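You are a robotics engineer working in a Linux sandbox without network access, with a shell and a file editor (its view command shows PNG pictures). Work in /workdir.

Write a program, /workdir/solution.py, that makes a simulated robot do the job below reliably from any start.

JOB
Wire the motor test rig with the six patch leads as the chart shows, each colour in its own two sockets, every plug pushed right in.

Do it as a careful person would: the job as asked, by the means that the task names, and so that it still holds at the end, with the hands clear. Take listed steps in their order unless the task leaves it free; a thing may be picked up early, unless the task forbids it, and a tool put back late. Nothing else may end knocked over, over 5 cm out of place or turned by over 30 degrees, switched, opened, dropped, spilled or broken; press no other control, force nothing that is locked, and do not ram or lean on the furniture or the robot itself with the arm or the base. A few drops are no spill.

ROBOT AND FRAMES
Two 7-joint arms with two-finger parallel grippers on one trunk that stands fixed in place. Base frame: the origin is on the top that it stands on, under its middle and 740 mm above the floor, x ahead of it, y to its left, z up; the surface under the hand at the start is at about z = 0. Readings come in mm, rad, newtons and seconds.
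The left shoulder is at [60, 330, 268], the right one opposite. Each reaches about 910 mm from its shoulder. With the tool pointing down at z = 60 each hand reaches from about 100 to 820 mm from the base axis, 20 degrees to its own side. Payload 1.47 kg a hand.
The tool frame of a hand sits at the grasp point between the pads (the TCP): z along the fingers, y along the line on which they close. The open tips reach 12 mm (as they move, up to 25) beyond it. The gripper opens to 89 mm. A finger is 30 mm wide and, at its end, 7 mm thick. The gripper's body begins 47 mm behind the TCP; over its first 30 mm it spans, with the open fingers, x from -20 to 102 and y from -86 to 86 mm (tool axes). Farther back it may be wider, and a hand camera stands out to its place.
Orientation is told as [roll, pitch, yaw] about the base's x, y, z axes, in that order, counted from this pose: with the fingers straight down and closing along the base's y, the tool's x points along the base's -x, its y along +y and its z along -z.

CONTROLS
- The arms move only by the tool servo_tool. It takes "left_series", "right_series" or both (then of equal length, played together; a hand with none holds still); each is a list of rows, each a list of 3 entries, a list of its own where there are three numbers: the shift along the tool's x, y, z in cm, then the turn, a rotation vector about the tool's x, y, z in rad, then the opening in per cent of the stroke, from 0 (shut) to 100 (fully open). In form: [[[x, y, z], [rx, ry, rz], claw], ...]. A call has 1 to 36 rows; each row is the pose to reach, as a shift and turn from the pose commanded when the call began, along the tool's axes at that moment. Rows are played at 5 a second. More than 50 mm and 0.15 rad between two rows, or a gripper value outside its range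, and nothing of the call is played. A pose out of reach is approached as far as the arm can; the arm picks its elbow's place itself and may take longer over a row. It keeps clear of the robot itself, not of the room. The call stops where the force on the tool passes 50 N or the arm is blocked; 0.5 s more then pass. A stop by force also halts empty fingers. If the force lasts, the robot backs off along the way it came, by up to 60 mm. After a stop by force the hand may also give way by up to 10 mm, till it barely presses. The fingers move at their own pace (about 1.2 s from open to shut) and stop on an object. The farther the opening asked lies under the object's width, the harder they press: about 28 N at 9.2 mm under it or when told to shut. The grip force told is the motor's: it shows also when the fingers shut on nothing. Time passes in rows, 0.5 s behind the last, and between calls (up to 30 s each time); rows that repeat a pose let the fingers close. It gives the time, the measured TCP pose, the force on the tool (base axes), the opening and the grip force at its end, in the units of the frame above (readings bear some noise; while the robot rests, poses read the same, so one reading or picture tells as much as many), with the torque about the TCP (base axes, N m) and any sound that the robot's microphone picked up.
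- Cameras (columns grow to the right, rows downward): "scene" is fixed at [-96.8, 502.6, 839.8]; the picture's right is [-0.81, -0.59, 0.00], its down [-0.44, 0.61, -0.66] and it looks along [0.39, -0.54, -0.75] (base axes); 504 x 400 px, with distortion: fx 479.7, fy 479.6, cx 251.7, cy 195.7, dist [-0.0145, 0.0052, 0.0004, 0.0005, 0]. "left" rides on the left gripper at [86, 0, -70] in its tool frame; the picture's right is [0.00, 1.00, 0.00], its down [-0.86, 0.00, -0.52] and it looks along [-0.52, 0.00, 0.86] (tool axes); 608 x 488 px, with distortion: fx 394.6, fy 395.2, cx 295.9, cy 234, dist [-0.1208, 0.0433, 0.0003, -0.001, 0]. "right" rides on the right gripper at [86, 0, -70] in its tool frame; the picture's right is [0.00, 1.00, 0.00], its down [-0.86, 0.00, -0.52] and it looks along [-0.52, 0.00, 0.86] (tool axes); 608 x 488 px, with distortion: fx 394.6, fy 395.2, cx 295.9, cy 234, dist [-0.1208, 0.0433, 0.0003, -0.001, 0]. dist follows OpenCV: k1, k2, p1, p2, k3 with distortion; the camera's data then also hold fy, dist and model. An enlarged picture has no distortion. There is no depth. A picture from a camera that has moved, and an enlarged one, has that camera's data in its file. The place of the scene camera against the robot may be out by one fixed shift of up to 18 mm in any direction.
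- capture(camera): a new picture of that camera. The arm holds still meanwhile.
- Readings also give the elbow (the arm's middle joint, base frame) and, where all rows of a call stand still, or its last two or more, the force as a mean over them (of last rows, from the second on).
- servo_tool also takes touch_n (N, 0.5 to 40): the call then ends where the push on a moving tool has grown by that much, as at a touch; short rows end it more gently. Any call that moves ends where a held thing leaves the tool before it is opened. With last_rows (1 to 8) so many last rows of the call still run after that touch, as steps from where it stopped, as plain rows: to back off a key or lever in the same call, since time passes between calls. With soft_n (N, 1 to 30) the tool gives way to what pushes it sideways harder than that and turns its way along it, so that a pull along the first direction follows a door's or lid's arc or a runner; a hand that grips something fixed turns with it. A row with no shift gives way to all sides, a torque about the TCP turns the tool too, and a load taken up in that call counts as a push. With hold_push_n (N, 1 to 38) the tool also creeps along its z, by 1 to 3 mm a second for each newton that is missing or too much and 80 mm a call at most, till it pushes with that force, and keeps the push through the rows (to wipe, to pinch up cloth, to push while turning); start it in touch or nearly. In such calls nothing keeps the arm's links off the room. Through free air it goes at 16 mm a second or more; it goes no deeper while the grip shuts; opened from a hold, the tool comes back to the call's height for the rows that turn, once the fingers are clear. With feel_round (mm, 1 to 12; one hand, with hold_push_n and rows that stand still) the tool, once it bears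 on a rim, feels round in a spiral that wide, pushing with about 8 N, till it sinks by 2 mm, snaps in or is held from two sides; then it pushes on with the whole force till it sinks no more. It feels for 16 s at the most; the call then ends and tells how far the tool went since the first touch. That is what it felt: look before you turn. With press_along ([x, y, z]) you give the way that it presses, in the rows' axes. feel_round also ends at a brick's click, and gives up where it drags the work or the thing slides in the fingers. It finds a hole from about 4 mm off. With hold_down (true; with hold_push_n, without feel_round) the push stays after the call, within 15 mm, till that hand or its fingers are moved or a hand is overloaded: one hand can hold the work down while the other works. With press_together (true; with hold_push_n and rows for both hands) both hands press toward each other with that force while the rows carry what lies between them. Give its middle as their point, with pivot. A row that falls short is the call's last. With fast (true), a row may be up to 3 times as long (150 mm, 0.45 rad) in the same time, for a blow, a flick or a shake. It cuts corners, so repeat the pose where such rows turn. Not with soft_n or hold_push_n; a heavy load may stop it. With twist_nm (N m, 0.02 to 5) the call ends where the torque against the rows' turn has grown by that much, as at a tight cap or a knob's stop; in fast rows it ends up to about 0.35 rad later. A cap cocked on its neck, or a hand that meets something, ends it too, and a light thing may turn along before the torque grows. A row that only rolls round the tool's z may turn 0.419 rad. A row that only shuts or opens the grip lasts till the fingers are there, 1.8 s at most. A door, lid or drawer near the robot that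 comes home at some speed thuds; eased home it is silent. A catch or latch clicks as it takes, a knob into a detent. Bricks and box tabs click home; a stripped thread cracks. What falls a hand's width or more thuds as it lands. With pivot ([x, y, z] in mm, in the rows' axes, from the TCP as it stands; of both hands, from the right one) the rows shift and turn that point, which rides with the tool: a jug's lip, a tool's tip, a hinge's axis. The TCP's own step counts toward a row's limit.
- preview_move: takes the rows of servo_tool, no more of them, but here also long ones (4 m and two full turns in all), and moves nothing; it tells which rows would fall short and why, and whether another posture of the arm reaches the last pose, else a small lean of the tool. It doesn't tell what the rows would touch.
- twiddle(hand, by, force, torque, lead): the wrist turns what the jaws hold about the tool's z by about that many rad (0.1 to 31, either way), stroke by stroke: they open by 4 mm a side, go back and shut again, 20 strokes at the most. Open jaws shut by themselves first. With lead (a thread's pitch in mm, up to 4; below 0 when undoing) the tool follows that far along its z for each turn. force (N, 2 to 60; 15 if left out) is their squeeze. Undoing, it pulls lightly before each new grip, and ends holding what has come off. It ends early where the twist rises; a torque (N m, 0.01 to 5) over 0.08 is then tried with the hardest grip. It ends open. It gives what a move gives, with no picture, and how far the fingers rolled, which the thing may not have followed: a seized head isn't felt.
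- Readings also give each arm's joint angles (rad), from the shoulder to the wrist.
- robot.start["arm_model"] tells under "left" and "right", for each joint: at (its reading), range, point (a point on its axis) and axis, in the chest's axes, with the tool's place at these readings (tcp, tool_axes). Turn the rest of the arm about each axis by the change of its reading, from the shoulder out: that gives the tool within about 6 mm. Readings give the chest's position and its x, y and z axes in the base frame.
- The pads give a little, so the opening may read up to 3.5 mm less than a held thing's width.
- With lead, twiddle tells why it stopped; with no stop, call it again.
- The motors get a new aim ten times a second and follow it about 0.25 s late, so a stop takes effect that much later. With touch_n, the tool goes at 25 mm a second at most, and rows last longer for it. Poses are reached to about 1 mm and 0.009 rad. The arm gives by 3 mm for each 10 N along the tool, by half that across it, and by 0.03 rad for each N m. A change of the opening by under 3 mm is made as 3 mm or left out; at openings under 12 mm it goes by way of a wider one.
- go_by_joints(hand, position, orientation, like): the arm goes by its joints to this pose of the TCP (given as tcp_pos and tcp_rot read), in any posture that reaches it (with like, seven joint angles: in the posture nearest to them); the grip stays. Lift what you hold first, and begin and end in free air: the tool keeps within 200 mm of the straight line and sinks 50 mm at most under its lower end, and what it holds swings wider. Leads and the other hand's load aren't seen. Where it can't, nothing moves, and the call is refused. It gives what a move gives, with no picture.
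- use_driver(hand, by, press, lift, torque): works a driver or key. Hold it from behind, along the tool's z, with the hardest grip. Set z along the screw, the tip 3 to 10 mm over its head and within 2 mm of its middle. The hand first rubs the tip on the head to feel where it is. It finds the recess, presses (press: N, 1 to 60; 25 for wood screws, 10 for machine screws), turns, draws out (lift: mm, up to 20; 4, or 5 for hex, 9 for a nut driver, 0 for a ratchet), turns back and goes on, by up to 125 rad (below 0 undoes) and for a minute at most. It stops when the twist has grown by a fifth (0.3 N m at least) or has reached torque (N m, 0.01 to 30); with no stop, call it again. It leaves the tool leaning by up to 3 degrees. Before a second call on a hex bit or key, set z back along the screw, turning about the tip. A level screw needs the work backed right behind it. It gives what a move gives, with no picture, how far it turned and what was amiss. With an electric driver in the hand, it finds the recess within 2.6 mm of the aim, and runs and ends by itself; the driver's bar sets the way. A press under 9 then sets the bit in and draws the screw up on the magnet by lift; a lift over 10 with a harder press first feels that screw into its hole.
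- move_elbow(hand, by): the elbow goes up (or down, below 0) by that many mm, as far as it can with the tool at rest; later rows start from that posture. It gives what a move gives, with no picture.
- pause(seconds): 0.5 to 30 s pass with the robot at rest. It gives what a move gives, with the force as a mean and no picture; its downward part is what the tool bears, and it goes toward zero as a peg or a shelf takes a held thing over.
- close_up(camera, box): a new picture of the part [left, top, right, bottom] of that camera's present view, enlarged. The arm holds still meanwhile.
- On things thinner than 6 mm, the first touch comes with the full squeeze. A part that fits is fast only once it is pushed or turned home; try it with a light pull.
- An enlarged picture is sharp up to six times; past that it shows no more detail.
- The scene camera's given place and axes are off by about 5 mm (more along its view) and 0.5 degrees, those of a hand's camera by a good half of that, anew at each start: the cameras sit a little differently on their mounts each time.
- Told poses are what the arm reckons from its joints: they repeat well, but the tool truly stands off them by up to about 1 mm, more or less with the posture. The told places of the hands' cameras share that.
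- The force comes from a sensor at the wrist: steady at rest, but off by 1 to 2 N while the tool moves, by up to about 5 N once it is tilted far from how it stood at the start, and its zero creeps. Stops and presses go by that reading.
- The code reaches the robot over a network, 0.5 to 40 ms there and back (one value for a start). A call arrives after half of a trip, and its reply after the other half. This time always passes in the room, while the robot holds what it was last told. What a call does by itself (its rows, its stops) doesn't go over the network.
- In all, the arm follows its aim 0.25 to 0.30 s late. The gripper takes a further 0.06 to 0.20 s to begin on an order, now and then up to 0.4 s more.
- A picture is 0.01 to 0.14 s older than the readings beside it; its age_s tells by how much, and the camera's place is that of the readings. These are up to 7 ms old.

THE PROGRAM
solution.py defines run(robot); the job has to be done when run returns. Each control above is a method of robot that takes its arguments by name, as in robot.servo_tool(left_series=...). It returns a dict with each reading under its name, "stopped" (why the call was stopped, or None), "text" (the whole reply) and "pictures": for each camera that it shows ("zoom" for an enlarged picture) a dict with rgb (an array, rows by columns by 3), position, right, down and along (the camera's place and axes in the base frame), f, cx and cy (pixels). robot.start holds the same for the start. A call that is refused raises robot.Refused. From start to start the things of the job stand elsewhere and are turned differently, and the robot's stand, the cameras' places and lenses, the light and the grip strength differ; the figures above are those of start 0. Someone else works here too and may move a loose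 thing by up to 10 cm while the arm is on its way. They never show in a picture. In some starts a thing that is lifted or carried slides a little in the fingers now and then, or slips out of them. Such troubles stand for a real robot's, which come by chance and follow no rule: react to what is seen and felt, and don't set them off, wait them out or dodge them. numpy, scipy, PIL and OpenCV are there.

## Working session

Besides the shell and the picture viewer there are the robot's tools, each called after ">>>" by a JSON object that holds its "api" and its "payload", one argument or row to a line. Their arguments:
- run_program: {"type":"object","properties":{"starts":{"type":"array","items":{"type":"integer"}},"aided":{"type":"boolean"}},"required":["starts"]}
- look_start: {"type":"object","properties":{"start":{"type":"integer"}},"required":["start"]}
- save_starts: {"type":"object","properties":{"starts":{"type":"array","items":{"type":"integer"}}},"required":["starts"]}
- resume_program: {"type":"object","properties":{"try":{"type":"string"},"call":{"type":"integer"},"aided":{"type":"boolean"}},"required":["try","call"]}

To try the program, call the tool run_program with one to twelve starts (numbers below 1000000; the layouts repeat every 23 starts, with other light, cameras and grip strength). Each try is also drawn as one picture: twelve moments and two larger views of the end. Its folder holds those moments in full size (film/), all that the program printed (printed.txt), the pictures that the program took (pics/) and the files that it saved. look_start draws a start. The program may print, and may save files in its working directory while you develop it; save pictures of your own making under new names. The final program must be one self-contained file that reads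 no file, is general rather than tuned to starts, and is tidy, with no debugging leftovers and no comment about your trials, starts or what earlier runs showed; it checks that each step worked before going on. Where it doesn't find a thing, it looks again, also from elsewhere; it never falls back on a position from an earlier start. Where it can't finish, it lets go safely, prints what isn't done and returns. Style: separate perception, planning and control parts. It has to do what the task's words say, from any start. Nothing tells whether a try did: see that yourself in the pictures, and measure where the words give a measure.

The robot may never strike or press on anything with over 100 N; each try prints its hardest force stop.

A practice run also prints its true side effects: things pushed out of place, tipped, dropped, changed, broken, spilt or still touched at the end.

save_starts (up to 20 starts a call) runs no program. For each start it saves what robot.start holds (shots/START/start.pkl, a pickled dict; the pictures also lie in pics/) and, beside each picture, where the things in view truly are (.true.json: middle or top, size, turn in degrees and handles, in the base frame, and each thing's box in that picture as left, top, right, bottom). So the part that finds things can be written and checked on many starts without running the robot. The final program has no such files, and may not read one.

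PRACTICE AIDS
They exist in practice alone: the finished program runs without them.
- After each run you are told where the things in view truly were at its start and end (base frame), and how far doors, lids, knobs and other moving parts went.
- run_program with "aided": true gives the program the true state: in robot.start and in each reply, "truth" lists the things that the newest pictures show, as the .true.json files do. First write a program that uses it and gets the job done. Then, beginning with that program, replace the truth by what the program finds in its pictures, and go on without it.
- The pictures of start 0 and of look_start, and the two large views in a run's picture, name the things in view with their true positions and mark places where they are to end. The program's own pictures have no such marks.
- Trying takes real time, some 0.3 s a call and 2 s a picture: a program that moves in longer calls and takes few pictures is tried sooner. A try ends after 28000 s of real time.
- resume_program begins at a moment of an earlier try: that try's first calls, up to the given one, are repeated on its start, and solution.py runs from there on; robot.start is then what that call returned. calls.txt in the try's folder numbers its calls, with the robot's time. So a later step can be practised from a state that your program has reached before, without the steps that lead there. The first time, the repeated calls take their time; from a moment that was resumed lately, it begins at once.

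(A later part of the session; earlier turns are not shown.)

>>> {"api": "run_program", "payload": {
  "starts": [0,6,11],
  "aided": true
}}

```text
start 0: the program ran to its end; ended at 422 s after 190 calls; force stops 0; side effects: red patch a is still touched; red patch is still touched; red patch a does not stay where it was left; picture: runs/025_start0/film.png
truly, at the start (base frame, mm): red patch lead middle [272.0, 312.0, 24.0]; red banana plug middle [373.0, 315.0, 26.0], turned -178.0 degrees; black patch lead middle [406.0, 225.0, 17.0]; black banana plug middle [314.0, 255.0, 26.0], turned -5.0 degrees; black banana plug middle [472.0, 203.0, 6.0], turned -103.0 degrees; white patch lead middle [330.0, 285.0, 24.0]; white banana plug middle [230.0, 289.0, 24.0], turned 0.0 degrees; white banana plug middle [430.0, 289.0, 24.0], turned 180.0 degrees; yellow patch lead middle [330.0, -323.0, 24.0]; yellow banana plug middle [230.0, -319.0, 24.0], turned 0.0 degrees; yellow banana plug middle [430.0, -319.0, 24.0], turned 180.0 degrees; blue patch lead middle [356.0, -329.0, 26.0]; blue banana plug middle [304.0, -309.0, 26.0], turned 50.0 degrees; blue banana plug middle [351.0, -294.0, 26.0], turned -32.0 degrees; green patch lead middle [391.0, -347.0, 29.0]; green banana plug middle [293.0, -369.0, 27.0], turned 13.0 degrees
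truly, at the end (base frame, mm): red patch lead middle [255.0, 199.0, 215.0]; red banana plug middle [230.0, 232.0, 276.0], turned -28.0 degrees; red banana plug middle [227.0, 209.0, 129.0], turned 17.0 degrees; black patch lead middle [406.0, 225.0, 17.0]; black banana plug middle [314.0, 254.0, 26.0], turned -5.0 degrees; black banana plug middle [472.0, 203.0, 6.0], turned -103.0 degrees; white patch lead middle [330.0, 285.0, 24.0]; white banana plug middle [230.0, 289.0, 24.0], turned 0.0 degrees; white banana plug middle [430.0, 289.0, 24.0], turned 180.0 degrees; yellow patch lead middle [330.0, -323.0, 24.0]; yellow banana plug middle [230.0, -319.0, 24.0], turned 0.0 degrees; yellow banana plug middle [430.0, -319.0, 24.0], turned 180.0 degrees; blue patch lead middle [356.0, -329.0, 26.0]; blue banana plug middle [304.0, -309.0, 26.0], turned 50.0 degrees; blue banana plug middle [351.0, -294.0, 26.0], turned -32.0 degrees; green patch lead middle [391.0, -347.0, 29.0]
en')} 
[132 277s] measure red d005 at [108.9  90.6  26.6] tilt 126 boot 46 score 0.51
[132 277s] grasps [] 0 
[132 277s] relay red left 4.3 [412.2   90.63  70.35   0.     0.35   2.36] [-69.97  31.84  42.  ] 
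[137 289s] lower -0.1 None [0.6 0.  0. ] 
[138 290s] lower 4.8 stopped in row 4 (left hand): the force on the tool changed by as much as was asked; the commanded pose now lies on the row's line, as far along as the tool got [0.6 0.2 0.4] 
Setback: something is in the fingers' way
[144 294s] search {'red': [([-105.0, 218.0, 7.0], np.float64(0.67))]} {('white', 'yellow'), ('black', 'green'), ('black', 'blue'), ('green', 'blue'), ('blue', 'white'), ('red', 'white'), ('black', 'white'), ('white', 'black'), ('black', 'red'), ('yellow', 'white'), ('blue', 'yellow'), ('white', 'green')} 
[151 310s] measure red d006 at [-107.   234.4   41. ] tilt 81 boot 72 score 0.16
Setback: no way to take the red lead
[156 317s] search {'red': [([-150.0, 92.0, 6.0], np.float64(0.56))]} {('white', 'yellow'), ('black', 'green'), ('black', 'blue'), ('yellow', 'white'), ('blue', 'white'), ('red', 'white'), ('black', 'white'), ('white', 'black'), ('black', 'red'), ('green', 'blue'), ('blue', 'yellow'), ('white', 'green')} 
[164 329s] measure red d007 at [-170.   107.1    6.7] tilt 96 boot -83 score 0.09
Setback: no way to take the red lead
[190 422s] search {'black': [([-20.0, 265.0, 26.0], np.float64(0.78)), ([132.0, 225.0, 4.0], np.float64(0.62))], 'white': [([-104.0, 304.0, 23.0], np.float64(0.82)), ([105.0, 306.0, 23.0], np.float64(0.82))], 'yellow': [([106.0, -303.0, 29.0], np.float64(0.72)), ([-105.0, -304.0, 23.0], np.float64(0.67))], 'blue': [([15.0, -281.0, 27.0], np.float64(0.75)), ([-25.0, -299.0, 26.0], np.float64(0.73))], 'green': [([148.0, -321.0, 6.0], np.float64(0.77)), ([-39.0, -359.0, 25.0], np.float64(0.75))]} {('black', 'green'), ('black', 'blue'), ('green', 'white'), ('blue', 'white'), ('green', 'blue'), ('white', 'blue'), ('red', 'white'), ('white', 'black'), ('black', 'white'),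 ('green', 'black'), ('black', 'red'), ('yellow', 'white'), ('blue', 'yellow')} 
Traceback (most recent call last):
  File "solution.py", line 2275, in run
    job.advance=limited; job.wire()
                         ~~~~~~~~^^
  File "solution.py", line 2222, in wire
    self.advance(colour)
    ~~~~~~~~~~~~^^^^^^^^
  File "solution.py", line 2273, in limited
    if r.clock()>LIMIT: raise KeyboardInterrupt
                        ^^^^^^^^^^^^^^^^^^^^^^^
KeyboardInterrupt

END 1 422

start 6: the program ran to its end; ended at 474 s after 220 calls; force stops 1, the hardest at 50 N; side effects: none; picture: runs/025_start6/film.png
truly, at the start (base frame, mm): red patch lead middle [335.0, 204.0, 29.0]; red banana plug middle [298.0, 205.0, 28.0], turned 92.0 degrees; red banana plug middle [351.0, 222.0, 29.0], turned 100.0 degrees; black patch lead middle [257.0, 139.0, 23.0]; black banana plug middle [161.0, 137.0, 7.0], turned 57.0 degrees; black banana plug middle [357.0, 128.0, 26.0], turned 176.0 degrees; white patch lead middle [255.0, 179.0, 23.0]; white banana plug middle [169.0, 176.0, 8.0], turned -56.0 degrees; white banana plug middle [355.0, 192.0, 28.0], turned -171.0 degrees; yellow patch lead middle [274.0, -404.0, 29.0]; yellow banana plug middle [190.0, -393.0, 7.0], turned -44.0 degrees; yellow banana plug middle [374.0, -400.0, 27.0], turned -175.0 degrees; blue patch lead middle [341.0, -426.0, 34.0]; blue banana plug middle [305.0, -415.0, 26.0], turned 22.0 degrees; blue banana plug middle [335.0, -384.0, 33.0], turned -134.0 degrees; green patch lead middle [267.0, -463.0, 30.0]
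truly, at the end (base frame, mm): red patch lead middle [330.0, 10.0, 50.0]; red banana plug middle [356.0, 39.0, 52.0], turned -8.0 degrees; red banana plug middle [313.0, -25.0, 55.0], turned -72.0 degrees; black patch lead middle [257.0, 139.0, 23.0]; black banana plug middle [161.0, 137.0, 7.0], turned 57.0 degrees; black banana plug middle [357.0, 128.0, 26.0], turned 176.0 degrees; white patch lead middle [260.0, 226.0, 26.0]; white banana plug middle [182.0, 194.0, 10.0], turned 36.0 degrees; white banana plug middle [358.0, 245.0, 26.0], turned -175.0 degrees; yellow patch lead middle [308.0, -76.0, 47.0]; yellow banana plug middle [297.0, -5.0, 60.0], turned -61.0 degrees; yellow banana plug middle [300.0, -66.0, 49.0], turned -58.0 degrees; blue patch lead middle [320.0, -171.0, 58.0]; blue banana plug middle [334.0, -126.0, 22.0], turned 1.0 degrees; blue banana plug middle [270.0, -153.0, 47.0], turned -80.0 degrees; green patch lead middle [267.0, -456.0, 23.0]
6   -0.21   -0.12   -2.44] [0.   0.79 0.26] [-62.04 161.99  42.  ] 
[187 401s] drift [-0.05  0.16  0.22] d011 at [  27.3 -376.2   15.8] tilt 53 boot 22 score 0.76
[188 404s] lower -0.3 None [ 0.4 -0.4  0.1] 
[189 406s] lower 1.1 stopped in row 6 (right hand): the force on the tool changed by as much as was asked; the commanded pose now lies on the row's line, as far along as the tool got [0.4 0.1 0.8] 
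[190 407s] shut 11.5 [ 0.3 -1.6  2.3] 
[195 422s] inspect [-3.75 -0.07  0.52] [-0.01  0.06  0.  ] 0.55 d012 at [-8.1 58.3 80.2] tilt 5 boot 1 score 0.53
[197 426s] lower 5.0 stopped in row 12 (right hand): the force on the tool changed by as much as was asked; the commanded pose now lies on the row's line, as far along as the tool got [ 0.2  0.3 -0.1] 
[197 426s] depth 9.3 
[202 433s] press 5.2 False stopped in row 10 (right hand): the force on the tool changed by as much as was asked; the commanded pose now lies on the row's line, as far along as the tool got [ 0.  -0.3  0.2] 
[204 437s] press 3.6 True stopped in row 14 (right hand): the force on the tool passed its limit at 50 N (the readings are from after the stop); the commanded pose is now the measured one [-0.4 -1.1  3.5] 
Setback: the yellow plug is not home in POWER
[220 462s] search {'red': [([23.0, 157.0, 45.0], np.float64(0.66)), ([-21.0, 92.0, 18.0], np.float64(0.64))], 'black': [([29.0, 238.0, 28.0], np.float64(0.64)), ([-164.0, 244.0, 4.0], np.float64(0.61))], 'white': [([33.0, 380.0, 6.0], np.float64(0.79)), ([-155.0, 309.0, 5.0], np.float64(0.7))], 'yellow': [([-33.0, 52.0, 51.0], np.float64(0.72)), ([-35.0, 117.0, 50.0], np.float64(0.68))], 'blue': [([-67.0, -35.0, 47.0], np.float64(0.65)), ([3.0, -22.0, 16.0], np.float64(0.59))], 'green': [([41.0, -324.0, 25.0], np.float64(0.78)), ([-159.0, -336.0, 6.0], np.float64(0.75))]} {('black', 'blue'), ('red', 'black'), ('black', 'red'), ('black', 'green'), ('blue', 'white'), ('yellow', 'white'), ('red', 'white'), ('white', 'red'), ('white', 'blue'), ('white', 'yellow'), ('red', 'yellow'), ('blue', 'black'), ('black', 'white'), ('white', 'black')} 
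Traceback (most recent call last):
  File "solution.py", line 2275, in run
    job.advance=limited; job.wire()
                         ~~~~~~~~^^
  File "solution.py", line 2222, in wire
    self.advance(colour)
    ~~~~~~~~~~~~^^^^^^^^
  File "solution.py", line 2273, in limited
    if r.clock()>LIMIT: raise KeyboardInterrupt
                        ^^^^^^^^^^^^^^^^^^^^^^^
KeyboardInterrupt

END 0 462

start 11: the program ran to its end; ended at 458 s after 203 calls; force stops 0; side effects: none; picture: runs/025_start11/film.png
truly, at the start (base frame, mm): red patch lead middle [366.0, 209.0, 23.0]; red banana plug middle [302.0, 190.0, 26.0], turned -32.0 degrees; red banana plug middle [355.0, 223.0, 26.0], turned 79.0 degrees; black patch lead middle [403.0, 115.0, 24.0]; black banana plug middle [310.0, 149.0, 25.0], turned -28.0 degrees; black banana plug middle [472.0, 87.0, 10.0], turned 11.0 degrees; white patch lead middle [240.0, 173.0, 24.0]; white banana plug middle [150.0, 191.0, 14.0], turned -32.0 degrees; white banana plug middle [339.0, 168.0, 26.0], turned 179.0 degrees; yellow patch lead middle [330.0, -423.0, 24.0]; yellow banana plug middle [230.0, -419.0, 24.0], turned 0.0 degrees; yellow banana plug middle [430.0, -419.0, 24.0], turned 180.0 degrees; blue patch lead middle [306.0, -416.0, 27.0]; blue banana plug middle [300.0, -408.0, 27.0], turned 131.0 degrees; blue banana plug middle [344.0, -388.0, 26.0], turned -143.0 degrees; green patch lead middle [258.0, -460.0, 25.0]
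truly, at the end (base frame, mm): red patch lead middle [389.0, -19.0, 48.0]; red banana plug middle [356.0, 38.0, 51.0], turned -14.0 degrees; red banana plug middle [345.0, -26.0, 40.0], turned -82.0 degrees; black patch lead middle [403.0, 115.0, 24.0]; black banana plug middle [310.0, 149.0, 26.0], turned -28.0 degrees; black banana plug middle [472.0, 87.0, 10.0], turned 11.0 degrees; white patch lead middle [240.0, 171.0, 24.0]; white banana plug middle [150.0, 192.0, 15.0], turned -25.0 degrees; white banana plug middle [339.0, 164.0, 26.0], turned -179.0 degrees; yellow patch lead middle [330.0, -423.0, 24.0]; yellow banana plug middle [230.0, -419.0, 24.0], turned 0.0 degrees; yellow banana plug middle [430.0, -419.0, 24.0], turned 180.0 degrees; blue patch lead middle [234.0, -160.0, 46.0]; blue banana plug middle [240.0, -120.0, 48.0], turned 171.0 degrees; blue banana plug middle [294.0, -167.0, 47.0], turned 171.0 degrees; green patch lead middle [295.0, -237.0, 47.0]
0 366s] measure blue d008 at [  13.9 -266.5   26.5] tilt 90 boot 0 score 0.80
[170 366s] grasps [2.14 2.6 ] 0 
[170 366s] insert blue OUT A right 4.8 [ 339.89 -370.64   49.84   -0.14   -0.49   -0.86] [ 0.    1.08 -1.57] [-62.02  37.99  42.  ] 
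[173 372s] drift [0.1  0.06 0.  ] d009 at [  14.  -266.5   26.1] tilt 90 boot 0 score 0.74
[174 375s] lower 0.6 None [0.9 0.4 0.2] 
[175 376s] lower 1.7 stopped in row 7 (right hand): the force on the tool changed by as much as was asked; the commanded pose now lies on the row's line, as far along as the tool got [1.  0.2 0.3] 
[176 378s] shut 12.1 [1.  0.1 0.2] 
[181 391s] inspect [-0.    0.04  1.22] [-1.4  -2.33  0.  ] -0.03 d010 at [-31.6 -74.4  83. ] tilt 1 boot -0 score 0.52
[183 395s] lower 1.2 None [ 1.2 -1.   5. ] 
[183 395s] depth 10.1 
[188 402s] press 6.0 False stopped in row 9 (right hand): the force on the tool changed by as much as was asked; the commanded pose now lies on the row's line, as far along as the tool got [ 1.4 -0.3  1.1] 
[190 405s] press 4.2 True stopped in row 11 (right hand): the force on the tool changed by as much as was asked; the commanded pose now lies on the row's line, as far along as the tool got [ 1.7 -0.4 -1.1] 
Setback: the blue plug is not home in OUT A
[203 458s] search {'red': [([21.0, 101.0, 17.0], np.float64(0.76)), ([23.0, 160.0, 45.0], np.float64(0.73))], 'black': [([140.0, 198.0, 5.0], np.float64(0.69)), ([-27.0, 262.0, 26.0], np.float64(0.69))], 'white': [([-76.0, -154.0, 45.0], np.float64(0.67)), ([-36.0, 50.0, 51.0], np.float64(0.52))], 'yellow': [([-105.0, -308.0, 23.0], np.float64(0.67)), ([106.0, -308.0, 23.0], np.float64(0.67))], 'blue': [([-32.0, -52.0, 45.0], np.float64(0.78)), ([-84.0, -1.0, 48.0], np.float64(0.67))], 'green': [([-19.0, -200.0, 48.0], np.float64(0.77)), ([6.0, -49.0, 16.0], np.float64(0.76))]} {('green', 'white'), ('white', 'black'), ('black', 'blue'), ('red', 'black'), ('black', 'green'), ('green', 'black'), ('red', 'white'), ('white', 'red'), ('white', 'blue'), ('black', 'white'), ('yellow', 'white'),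 ('blue', 'white'), ('white', 'green')} 
Traceback (most recent call last):
  File "solution.py", line 2275, in run
    job.advance=limited; job.wire()
                         ~~~~~~~~^^
  File "solution.py", line 2222, in wire
    self.advance(colour)
    ~~~~~~~~~~~~^^^^^^^^
  File "solution.py", line 2273, in limited
    if r.clock()>LIMIT: raise KeyboardInterrupt
                        ^^^^^^^^^^^^^^^^^^^^^^^
KeyboardInterrupt

END 0 458
```

```bash
cd /workdir; wc -l src/*.py dev/*.py; ls runs | tail -20
```

```text
   111 src/a_head.py
    50 src/a_station.py
    52 src/b_view.py
   137 src/c_rig.py
   246 src/d_plug.py
   171 src/e_leads.py
    73 src/e_tangle.py
    82 src/f_chart.py
   196 src/g_arm.py
    86 src/h_moves.py
   136 src/i_grasp.py
   225 src/j_carry.py
   111 src/k_control.py
   130 src/l_cell.py
   102 src/m_lookout.py
   122 src/n_handwork.py
   196 src/o_job.py
    56 dev/base.py
    47 dev/dbg.py
    28 dev/e1.py
    48 dev/e10.py
     9 dev/e11.py
    28 dev/e12.py
    34 dev/e13.py
    26 dev/e14.py
    23 dev/e15.py
    17 dev/e16.py
    22 dev/e17.py
    24 dev/e18.py
     9 dev/e19.py
    25 dev/e2.py
    21 dev/e3.py
    28 dev/e4.py
    34 dev/e5.py
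    20 dev/e6.py
    28 dev/e7.py
    20 dev/e8.py
    18 dev/e9.py
    26 dev/kin.py
     1 dev/lim.py
    28 dev/main.py
    14 dev/mont.py
    14 dev/old_fit_held.py
    24 dev/rec.py
    18 dev/t.py
    25 dev/t2.py
     9 dev/x.py
    39 dev/y.py
  2989 total
020_start0
021_start14
022_start0
022_start14
023_start0
023_start1
023_start10
023_start11
023_start2
023_start3
023_start4
023_start5
023_start6
023_start7
023_start8
023_start9
024_start9
025_start0
025_start11
025_start6
```

```bash
cd /workdir; cat src/a_head.py src/a_station.py src/b_view.py
```

```text
import copy
import itertools

import cv2
import numpy as np
from scipy import ndimage
from scipy.optimize import least_squares, minimize
from scipy.spatial import cKDTree
from scipy.spatial.transform import Rotation

# ======================================================================
# Geometry helpers
# ======================================================================

HANDS = ("left", "right")
UP = np.array([0.0, 0.0, 1.0])
TOOL_DOWN = np.diag([-1.0, 1.0, -1.0])


def other_hand(hand):
    return HANDS[hand == "left"]


def unit(v):
    v = np.asarray(v, float)
    return v / (np.linalg.norm(v, axis=-1, keepdims=True) + 1e-12)


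def turn(rotvec):
    return Rotation.from_rotvec(rotvec).as_matrix()


def turn_between(a, b):
    """Rotation vector, in the axes of frame a, that takes frame a to frame b."""
    return Rotation.from_matrix(a.swapaxes(-1, -2) @ b).as_rotvec()


def frames_of(poses):
    """Tool frames of poses; a pose is x, y, z, roll, pitch, yaw."""
    angles = np.asarray(poses, float)[..., 3:]
    return Rotation.from_euler("xyz", angles.reshape(-1, 3)).as_matrix().reshape(angles.shape + (3,)) @ TOOL_DOWN


def pose_of(position, frame):
    return np.concatenate([position, Rotation.from_matrix(frame @ TOOL_DOWN).as_euler("xyz")], -1)


def carried(poses, points):
    """Where points that are given in the tool's axes are at each pose."""
    return np.asarray(points, float) @ frames_of(poses).swapaxes(-1, -2) + np.asarray(poses)[..., None, :3]


def pose_with(point, place, angles):
    """The pose of these angles that brings a point of the tool to a place."""
    place, angles = np.broadcast_arrays(np.asarray(place, float), np.asarray(angles, float))
    return np.concatenate([place - frames_of(np.concatenate([place, angles], -1)) @ point, angles], -1)


def shifted(pose, shift):
    return pose + np.concatenate([shift, np.zeros_like(shift)], -1)


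def raised(pose, height):
    return shifted(pose, np.asarray(height, float)[..., None] * UP)


def straight_route(start, goal, step, turn_step=0.12):
    """Evenly spaced poses after `start` up to `goal`, along a straight line and the shortest turn."""
    frame = frames_of(start)
    shift, spin = goal[:3] - start[:3], turn_between(frame, frames_of(goal))
    count = int(np.ceil(max(np.linalg.norm(shift) / step, np.linalg.norm(spin) / turn_step, 1e-6)))
    shares = np.arange(1, count + 1)[:, None] / count
    return pose_of(start[:3] + shares * shift, frame @ turn(shares * spin))


def heading(v):
    return np.arctan2(v[..., 1], v[..., 0])


def level(angle):
    return np.stack([np.cos(angle), np.sin(angle), 0.0 * angle], -1)


def wrap(angle):
    return (angle + np.pi) % (2 * np.pi) - np.pi


def lifted(xy, z):
    xy = np.asarray(xy, float)[..., :2]
    return np.concatenate([xy, np.broadcast_to(np.asarray(z, float)[..., None], xy.shape[:-1] + (1,))], -1)


def grid(*ticks):
    """All combinations of the ticks, one to a row."""
    return np.stack(np.meshgrid(*ticks, indexing="ij"), -1).reshape(-1, len(ticks)).astype(float)


def sample(image, uv):
    """Bilinear values of an image at pixel places of any shape."""
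    flat = np.asarray(uv, np.float32).reshape(-1, 2)
    width = 1024
    padded = np.zeros((-(-len(flat) // width) * width, 2), np.float32)
    padded[:len(flat)] = flat
    out = cv2.remap(image, padded.reshape(-1, width, 2), None, cv2.INTER_LINEAR, borderMode=cv2.BORDER_REPLICATE)
    return out.reshape((-1,) + image.shape[2:])[:len(flat)].reshape(np.shape(uv)[:-1] + image.shape[2:])


def corner_distance(a, b, c):
    """Signed distance from a solid, given the signed distances from three of its faces."""
    outside = np.sqrt(np.maximum(a, 0) ** 2 + np.maximum(b, 0) ** 2 + np.maximum(c, 0) ** 2)
    return outside + np.minimum(np.maximum(np.maximum(a, b), c), 0)

# ======================================================================
# The workstation, in the rig's own frame (origin on the table under the rig's middle)
# ======================================================================

PANEL_Z, RACK_Z, BOARD_Z = 42.0, 20.0, 10.0
SOCKETS = {
    "PULSE": (-78, 154), "0 V": (-28, 154), "+12 V": (22, 154),
    "GROUND": (-82, 52), "SPEED": (-82, 0), "OUT B": (-82, -52), "POWER": (-32, 52), "OUT A": (-32, -52),
    "IN": (50, 52), "OUT": (50, -52), "PLUS": (-78, -154), "MINUS": (-18, -154),
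}
SOCKET_POINTS = lifted(np.array(list(SOCKETS.values())), PANEL_Z)
RING_RADIUS = 7.5

# Blocks that stand on the table: x from, x to, y from, y to, height.
MODULES = [(-111, 111, 105, 203, PANEL_Z), (-111, -5, -79, 79, PANEL_Z),
           (14, 111, -79, 79, PANEL_Z), (-111, 111, -203, -105, PANEL_Z)]
RACKS = [(-124, 124, 242, 366, RACK_Z), (-124, 124, -366, -242, RACK_Z)]
BOARD = (-120, 120, -213, 213, BOARD_Z)
MOTOR = (53, 89, -188, -118, 78)
TRAY = (-135, 145, 400, 600, 26)
NEIGHBOURS = [(-150, 160, 600, 1500, 90), (160, 420, 380, 1500, 270)]
SURFACES = np.array(MODULES + RACKS + [BOARD, MOTOR], float)
BLOCKS = np.array(MODULES + RACKS + [BOARD, MOTOR, TRAY] + NEIGHBOURS, float)
SIDE_WALL_Y, BACK_WALL_X = -520.0, 410.0


def within(block, xy, margin=0.0):
    return ((xy[..., 0] > block[0] - margin) & (xy[..., 0] < block[1] + margin)
            & (xy[..., 1] > block[2] - margin) & (xy[..., 1] < block[3] + margin))


class Rig:
    """Where the rig stands in the base frame."""

    def __init__(self, x, y, yaw):
        self.place = np.array([x, y, yaw], float)
        self.origin, self.axes = np.array([x, y, 0.0]), turn(yaw * UP)
        self.sockets = dict(zip(SOCKETS, self.to_base(SOCKET_POINTS)))

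    def to_base(self, points):
        return np.asarray(points, float) @ self.axes.T + self.origin

    def to_local(self, points):
        return (np.asarray(points, float) - self.origin) @ self.axes

    def height(self, points, margin=0.0):
        """Height of the highest surface within `margin` of each point."""
        local = self.to_local(lifted(points, 0.0))
        return np.max([within(block, local, margin) * block[4] for block in SURFACES], 0)

# ======================================================================
# Perception: pictures
# ======================================================================

def told_place(picture):
    axes = np.column_stack([picture["right"], picture["down"], picture["along"]])
    return np.asarray(picture["position"], float), Rotation.from_matrix(axes).as_matrix()


class View:
    """A picture with its camera; `place` is the camera's position and axes where they are known better than told."""

    def __init__(self, picture, place=None):
        self.rgb = picture["rgb"]
        self.size = np.array(self.rgb.shape[1::-1])
        self.focal = np.array([picture["f"], picture.get("fy", picture["f"])])
        self.centre = np.array([picture["cx"], picture["cy"]])
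        self.dist = picture.get("dist")
        self.position, self.axes = place or told_place(picture)

    def _distort(self, xy):
        if self.dist is None:
            return xy
        k1, k2, p1, p2, k3 = self.dist
        x, y = xy[..., 0], xy[..., 1]
        r2 = np.minimum(x * x + y * y, 2.0)
        gain = 1 + r2 * (k1 + r2 * (k2 + r2 * k3))
        return np.stack([x * gain + 2 * p1 * x * y + p2 * (r2 + 2 * x * x),
                         y * gain + p1 * (r2 + 2 * y * y) + 2 * p2 * x * y], -1)

    def project(self, points):
        local = (np.asarray(points, float) - self.position) @ self.axes
        return self._distort(local[..., :2] / np.maximum(local[..., 2:], 1.0)) * self.focal + self.centre

    def rays(self, uv):
        seen = (np.asarray(uv, float) - self.centre) / self.focal
        xy = seen.copy()
        for _ in range(0 if self.dist is None else 8):
            xy += seen - self._distort(xy)
        return unit(lifted(xy, 1.0) @ self.axes.T)

    def on_plane(self, uv, z):
        rays = self.rays(uv)
        return self.position + rays * ((z - self.position[2]) / rays[..., 2])[..., None]

    def contains(self, uv, margin=0.0):
        return np.all((uv >= margin) & (uv <= self.size - 1 - margin), -1)

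    def px_per_mm(self, point):
        return self.focal[0] / ((np.asarray(point) - self.position) @ self.axes[:, 2])
```

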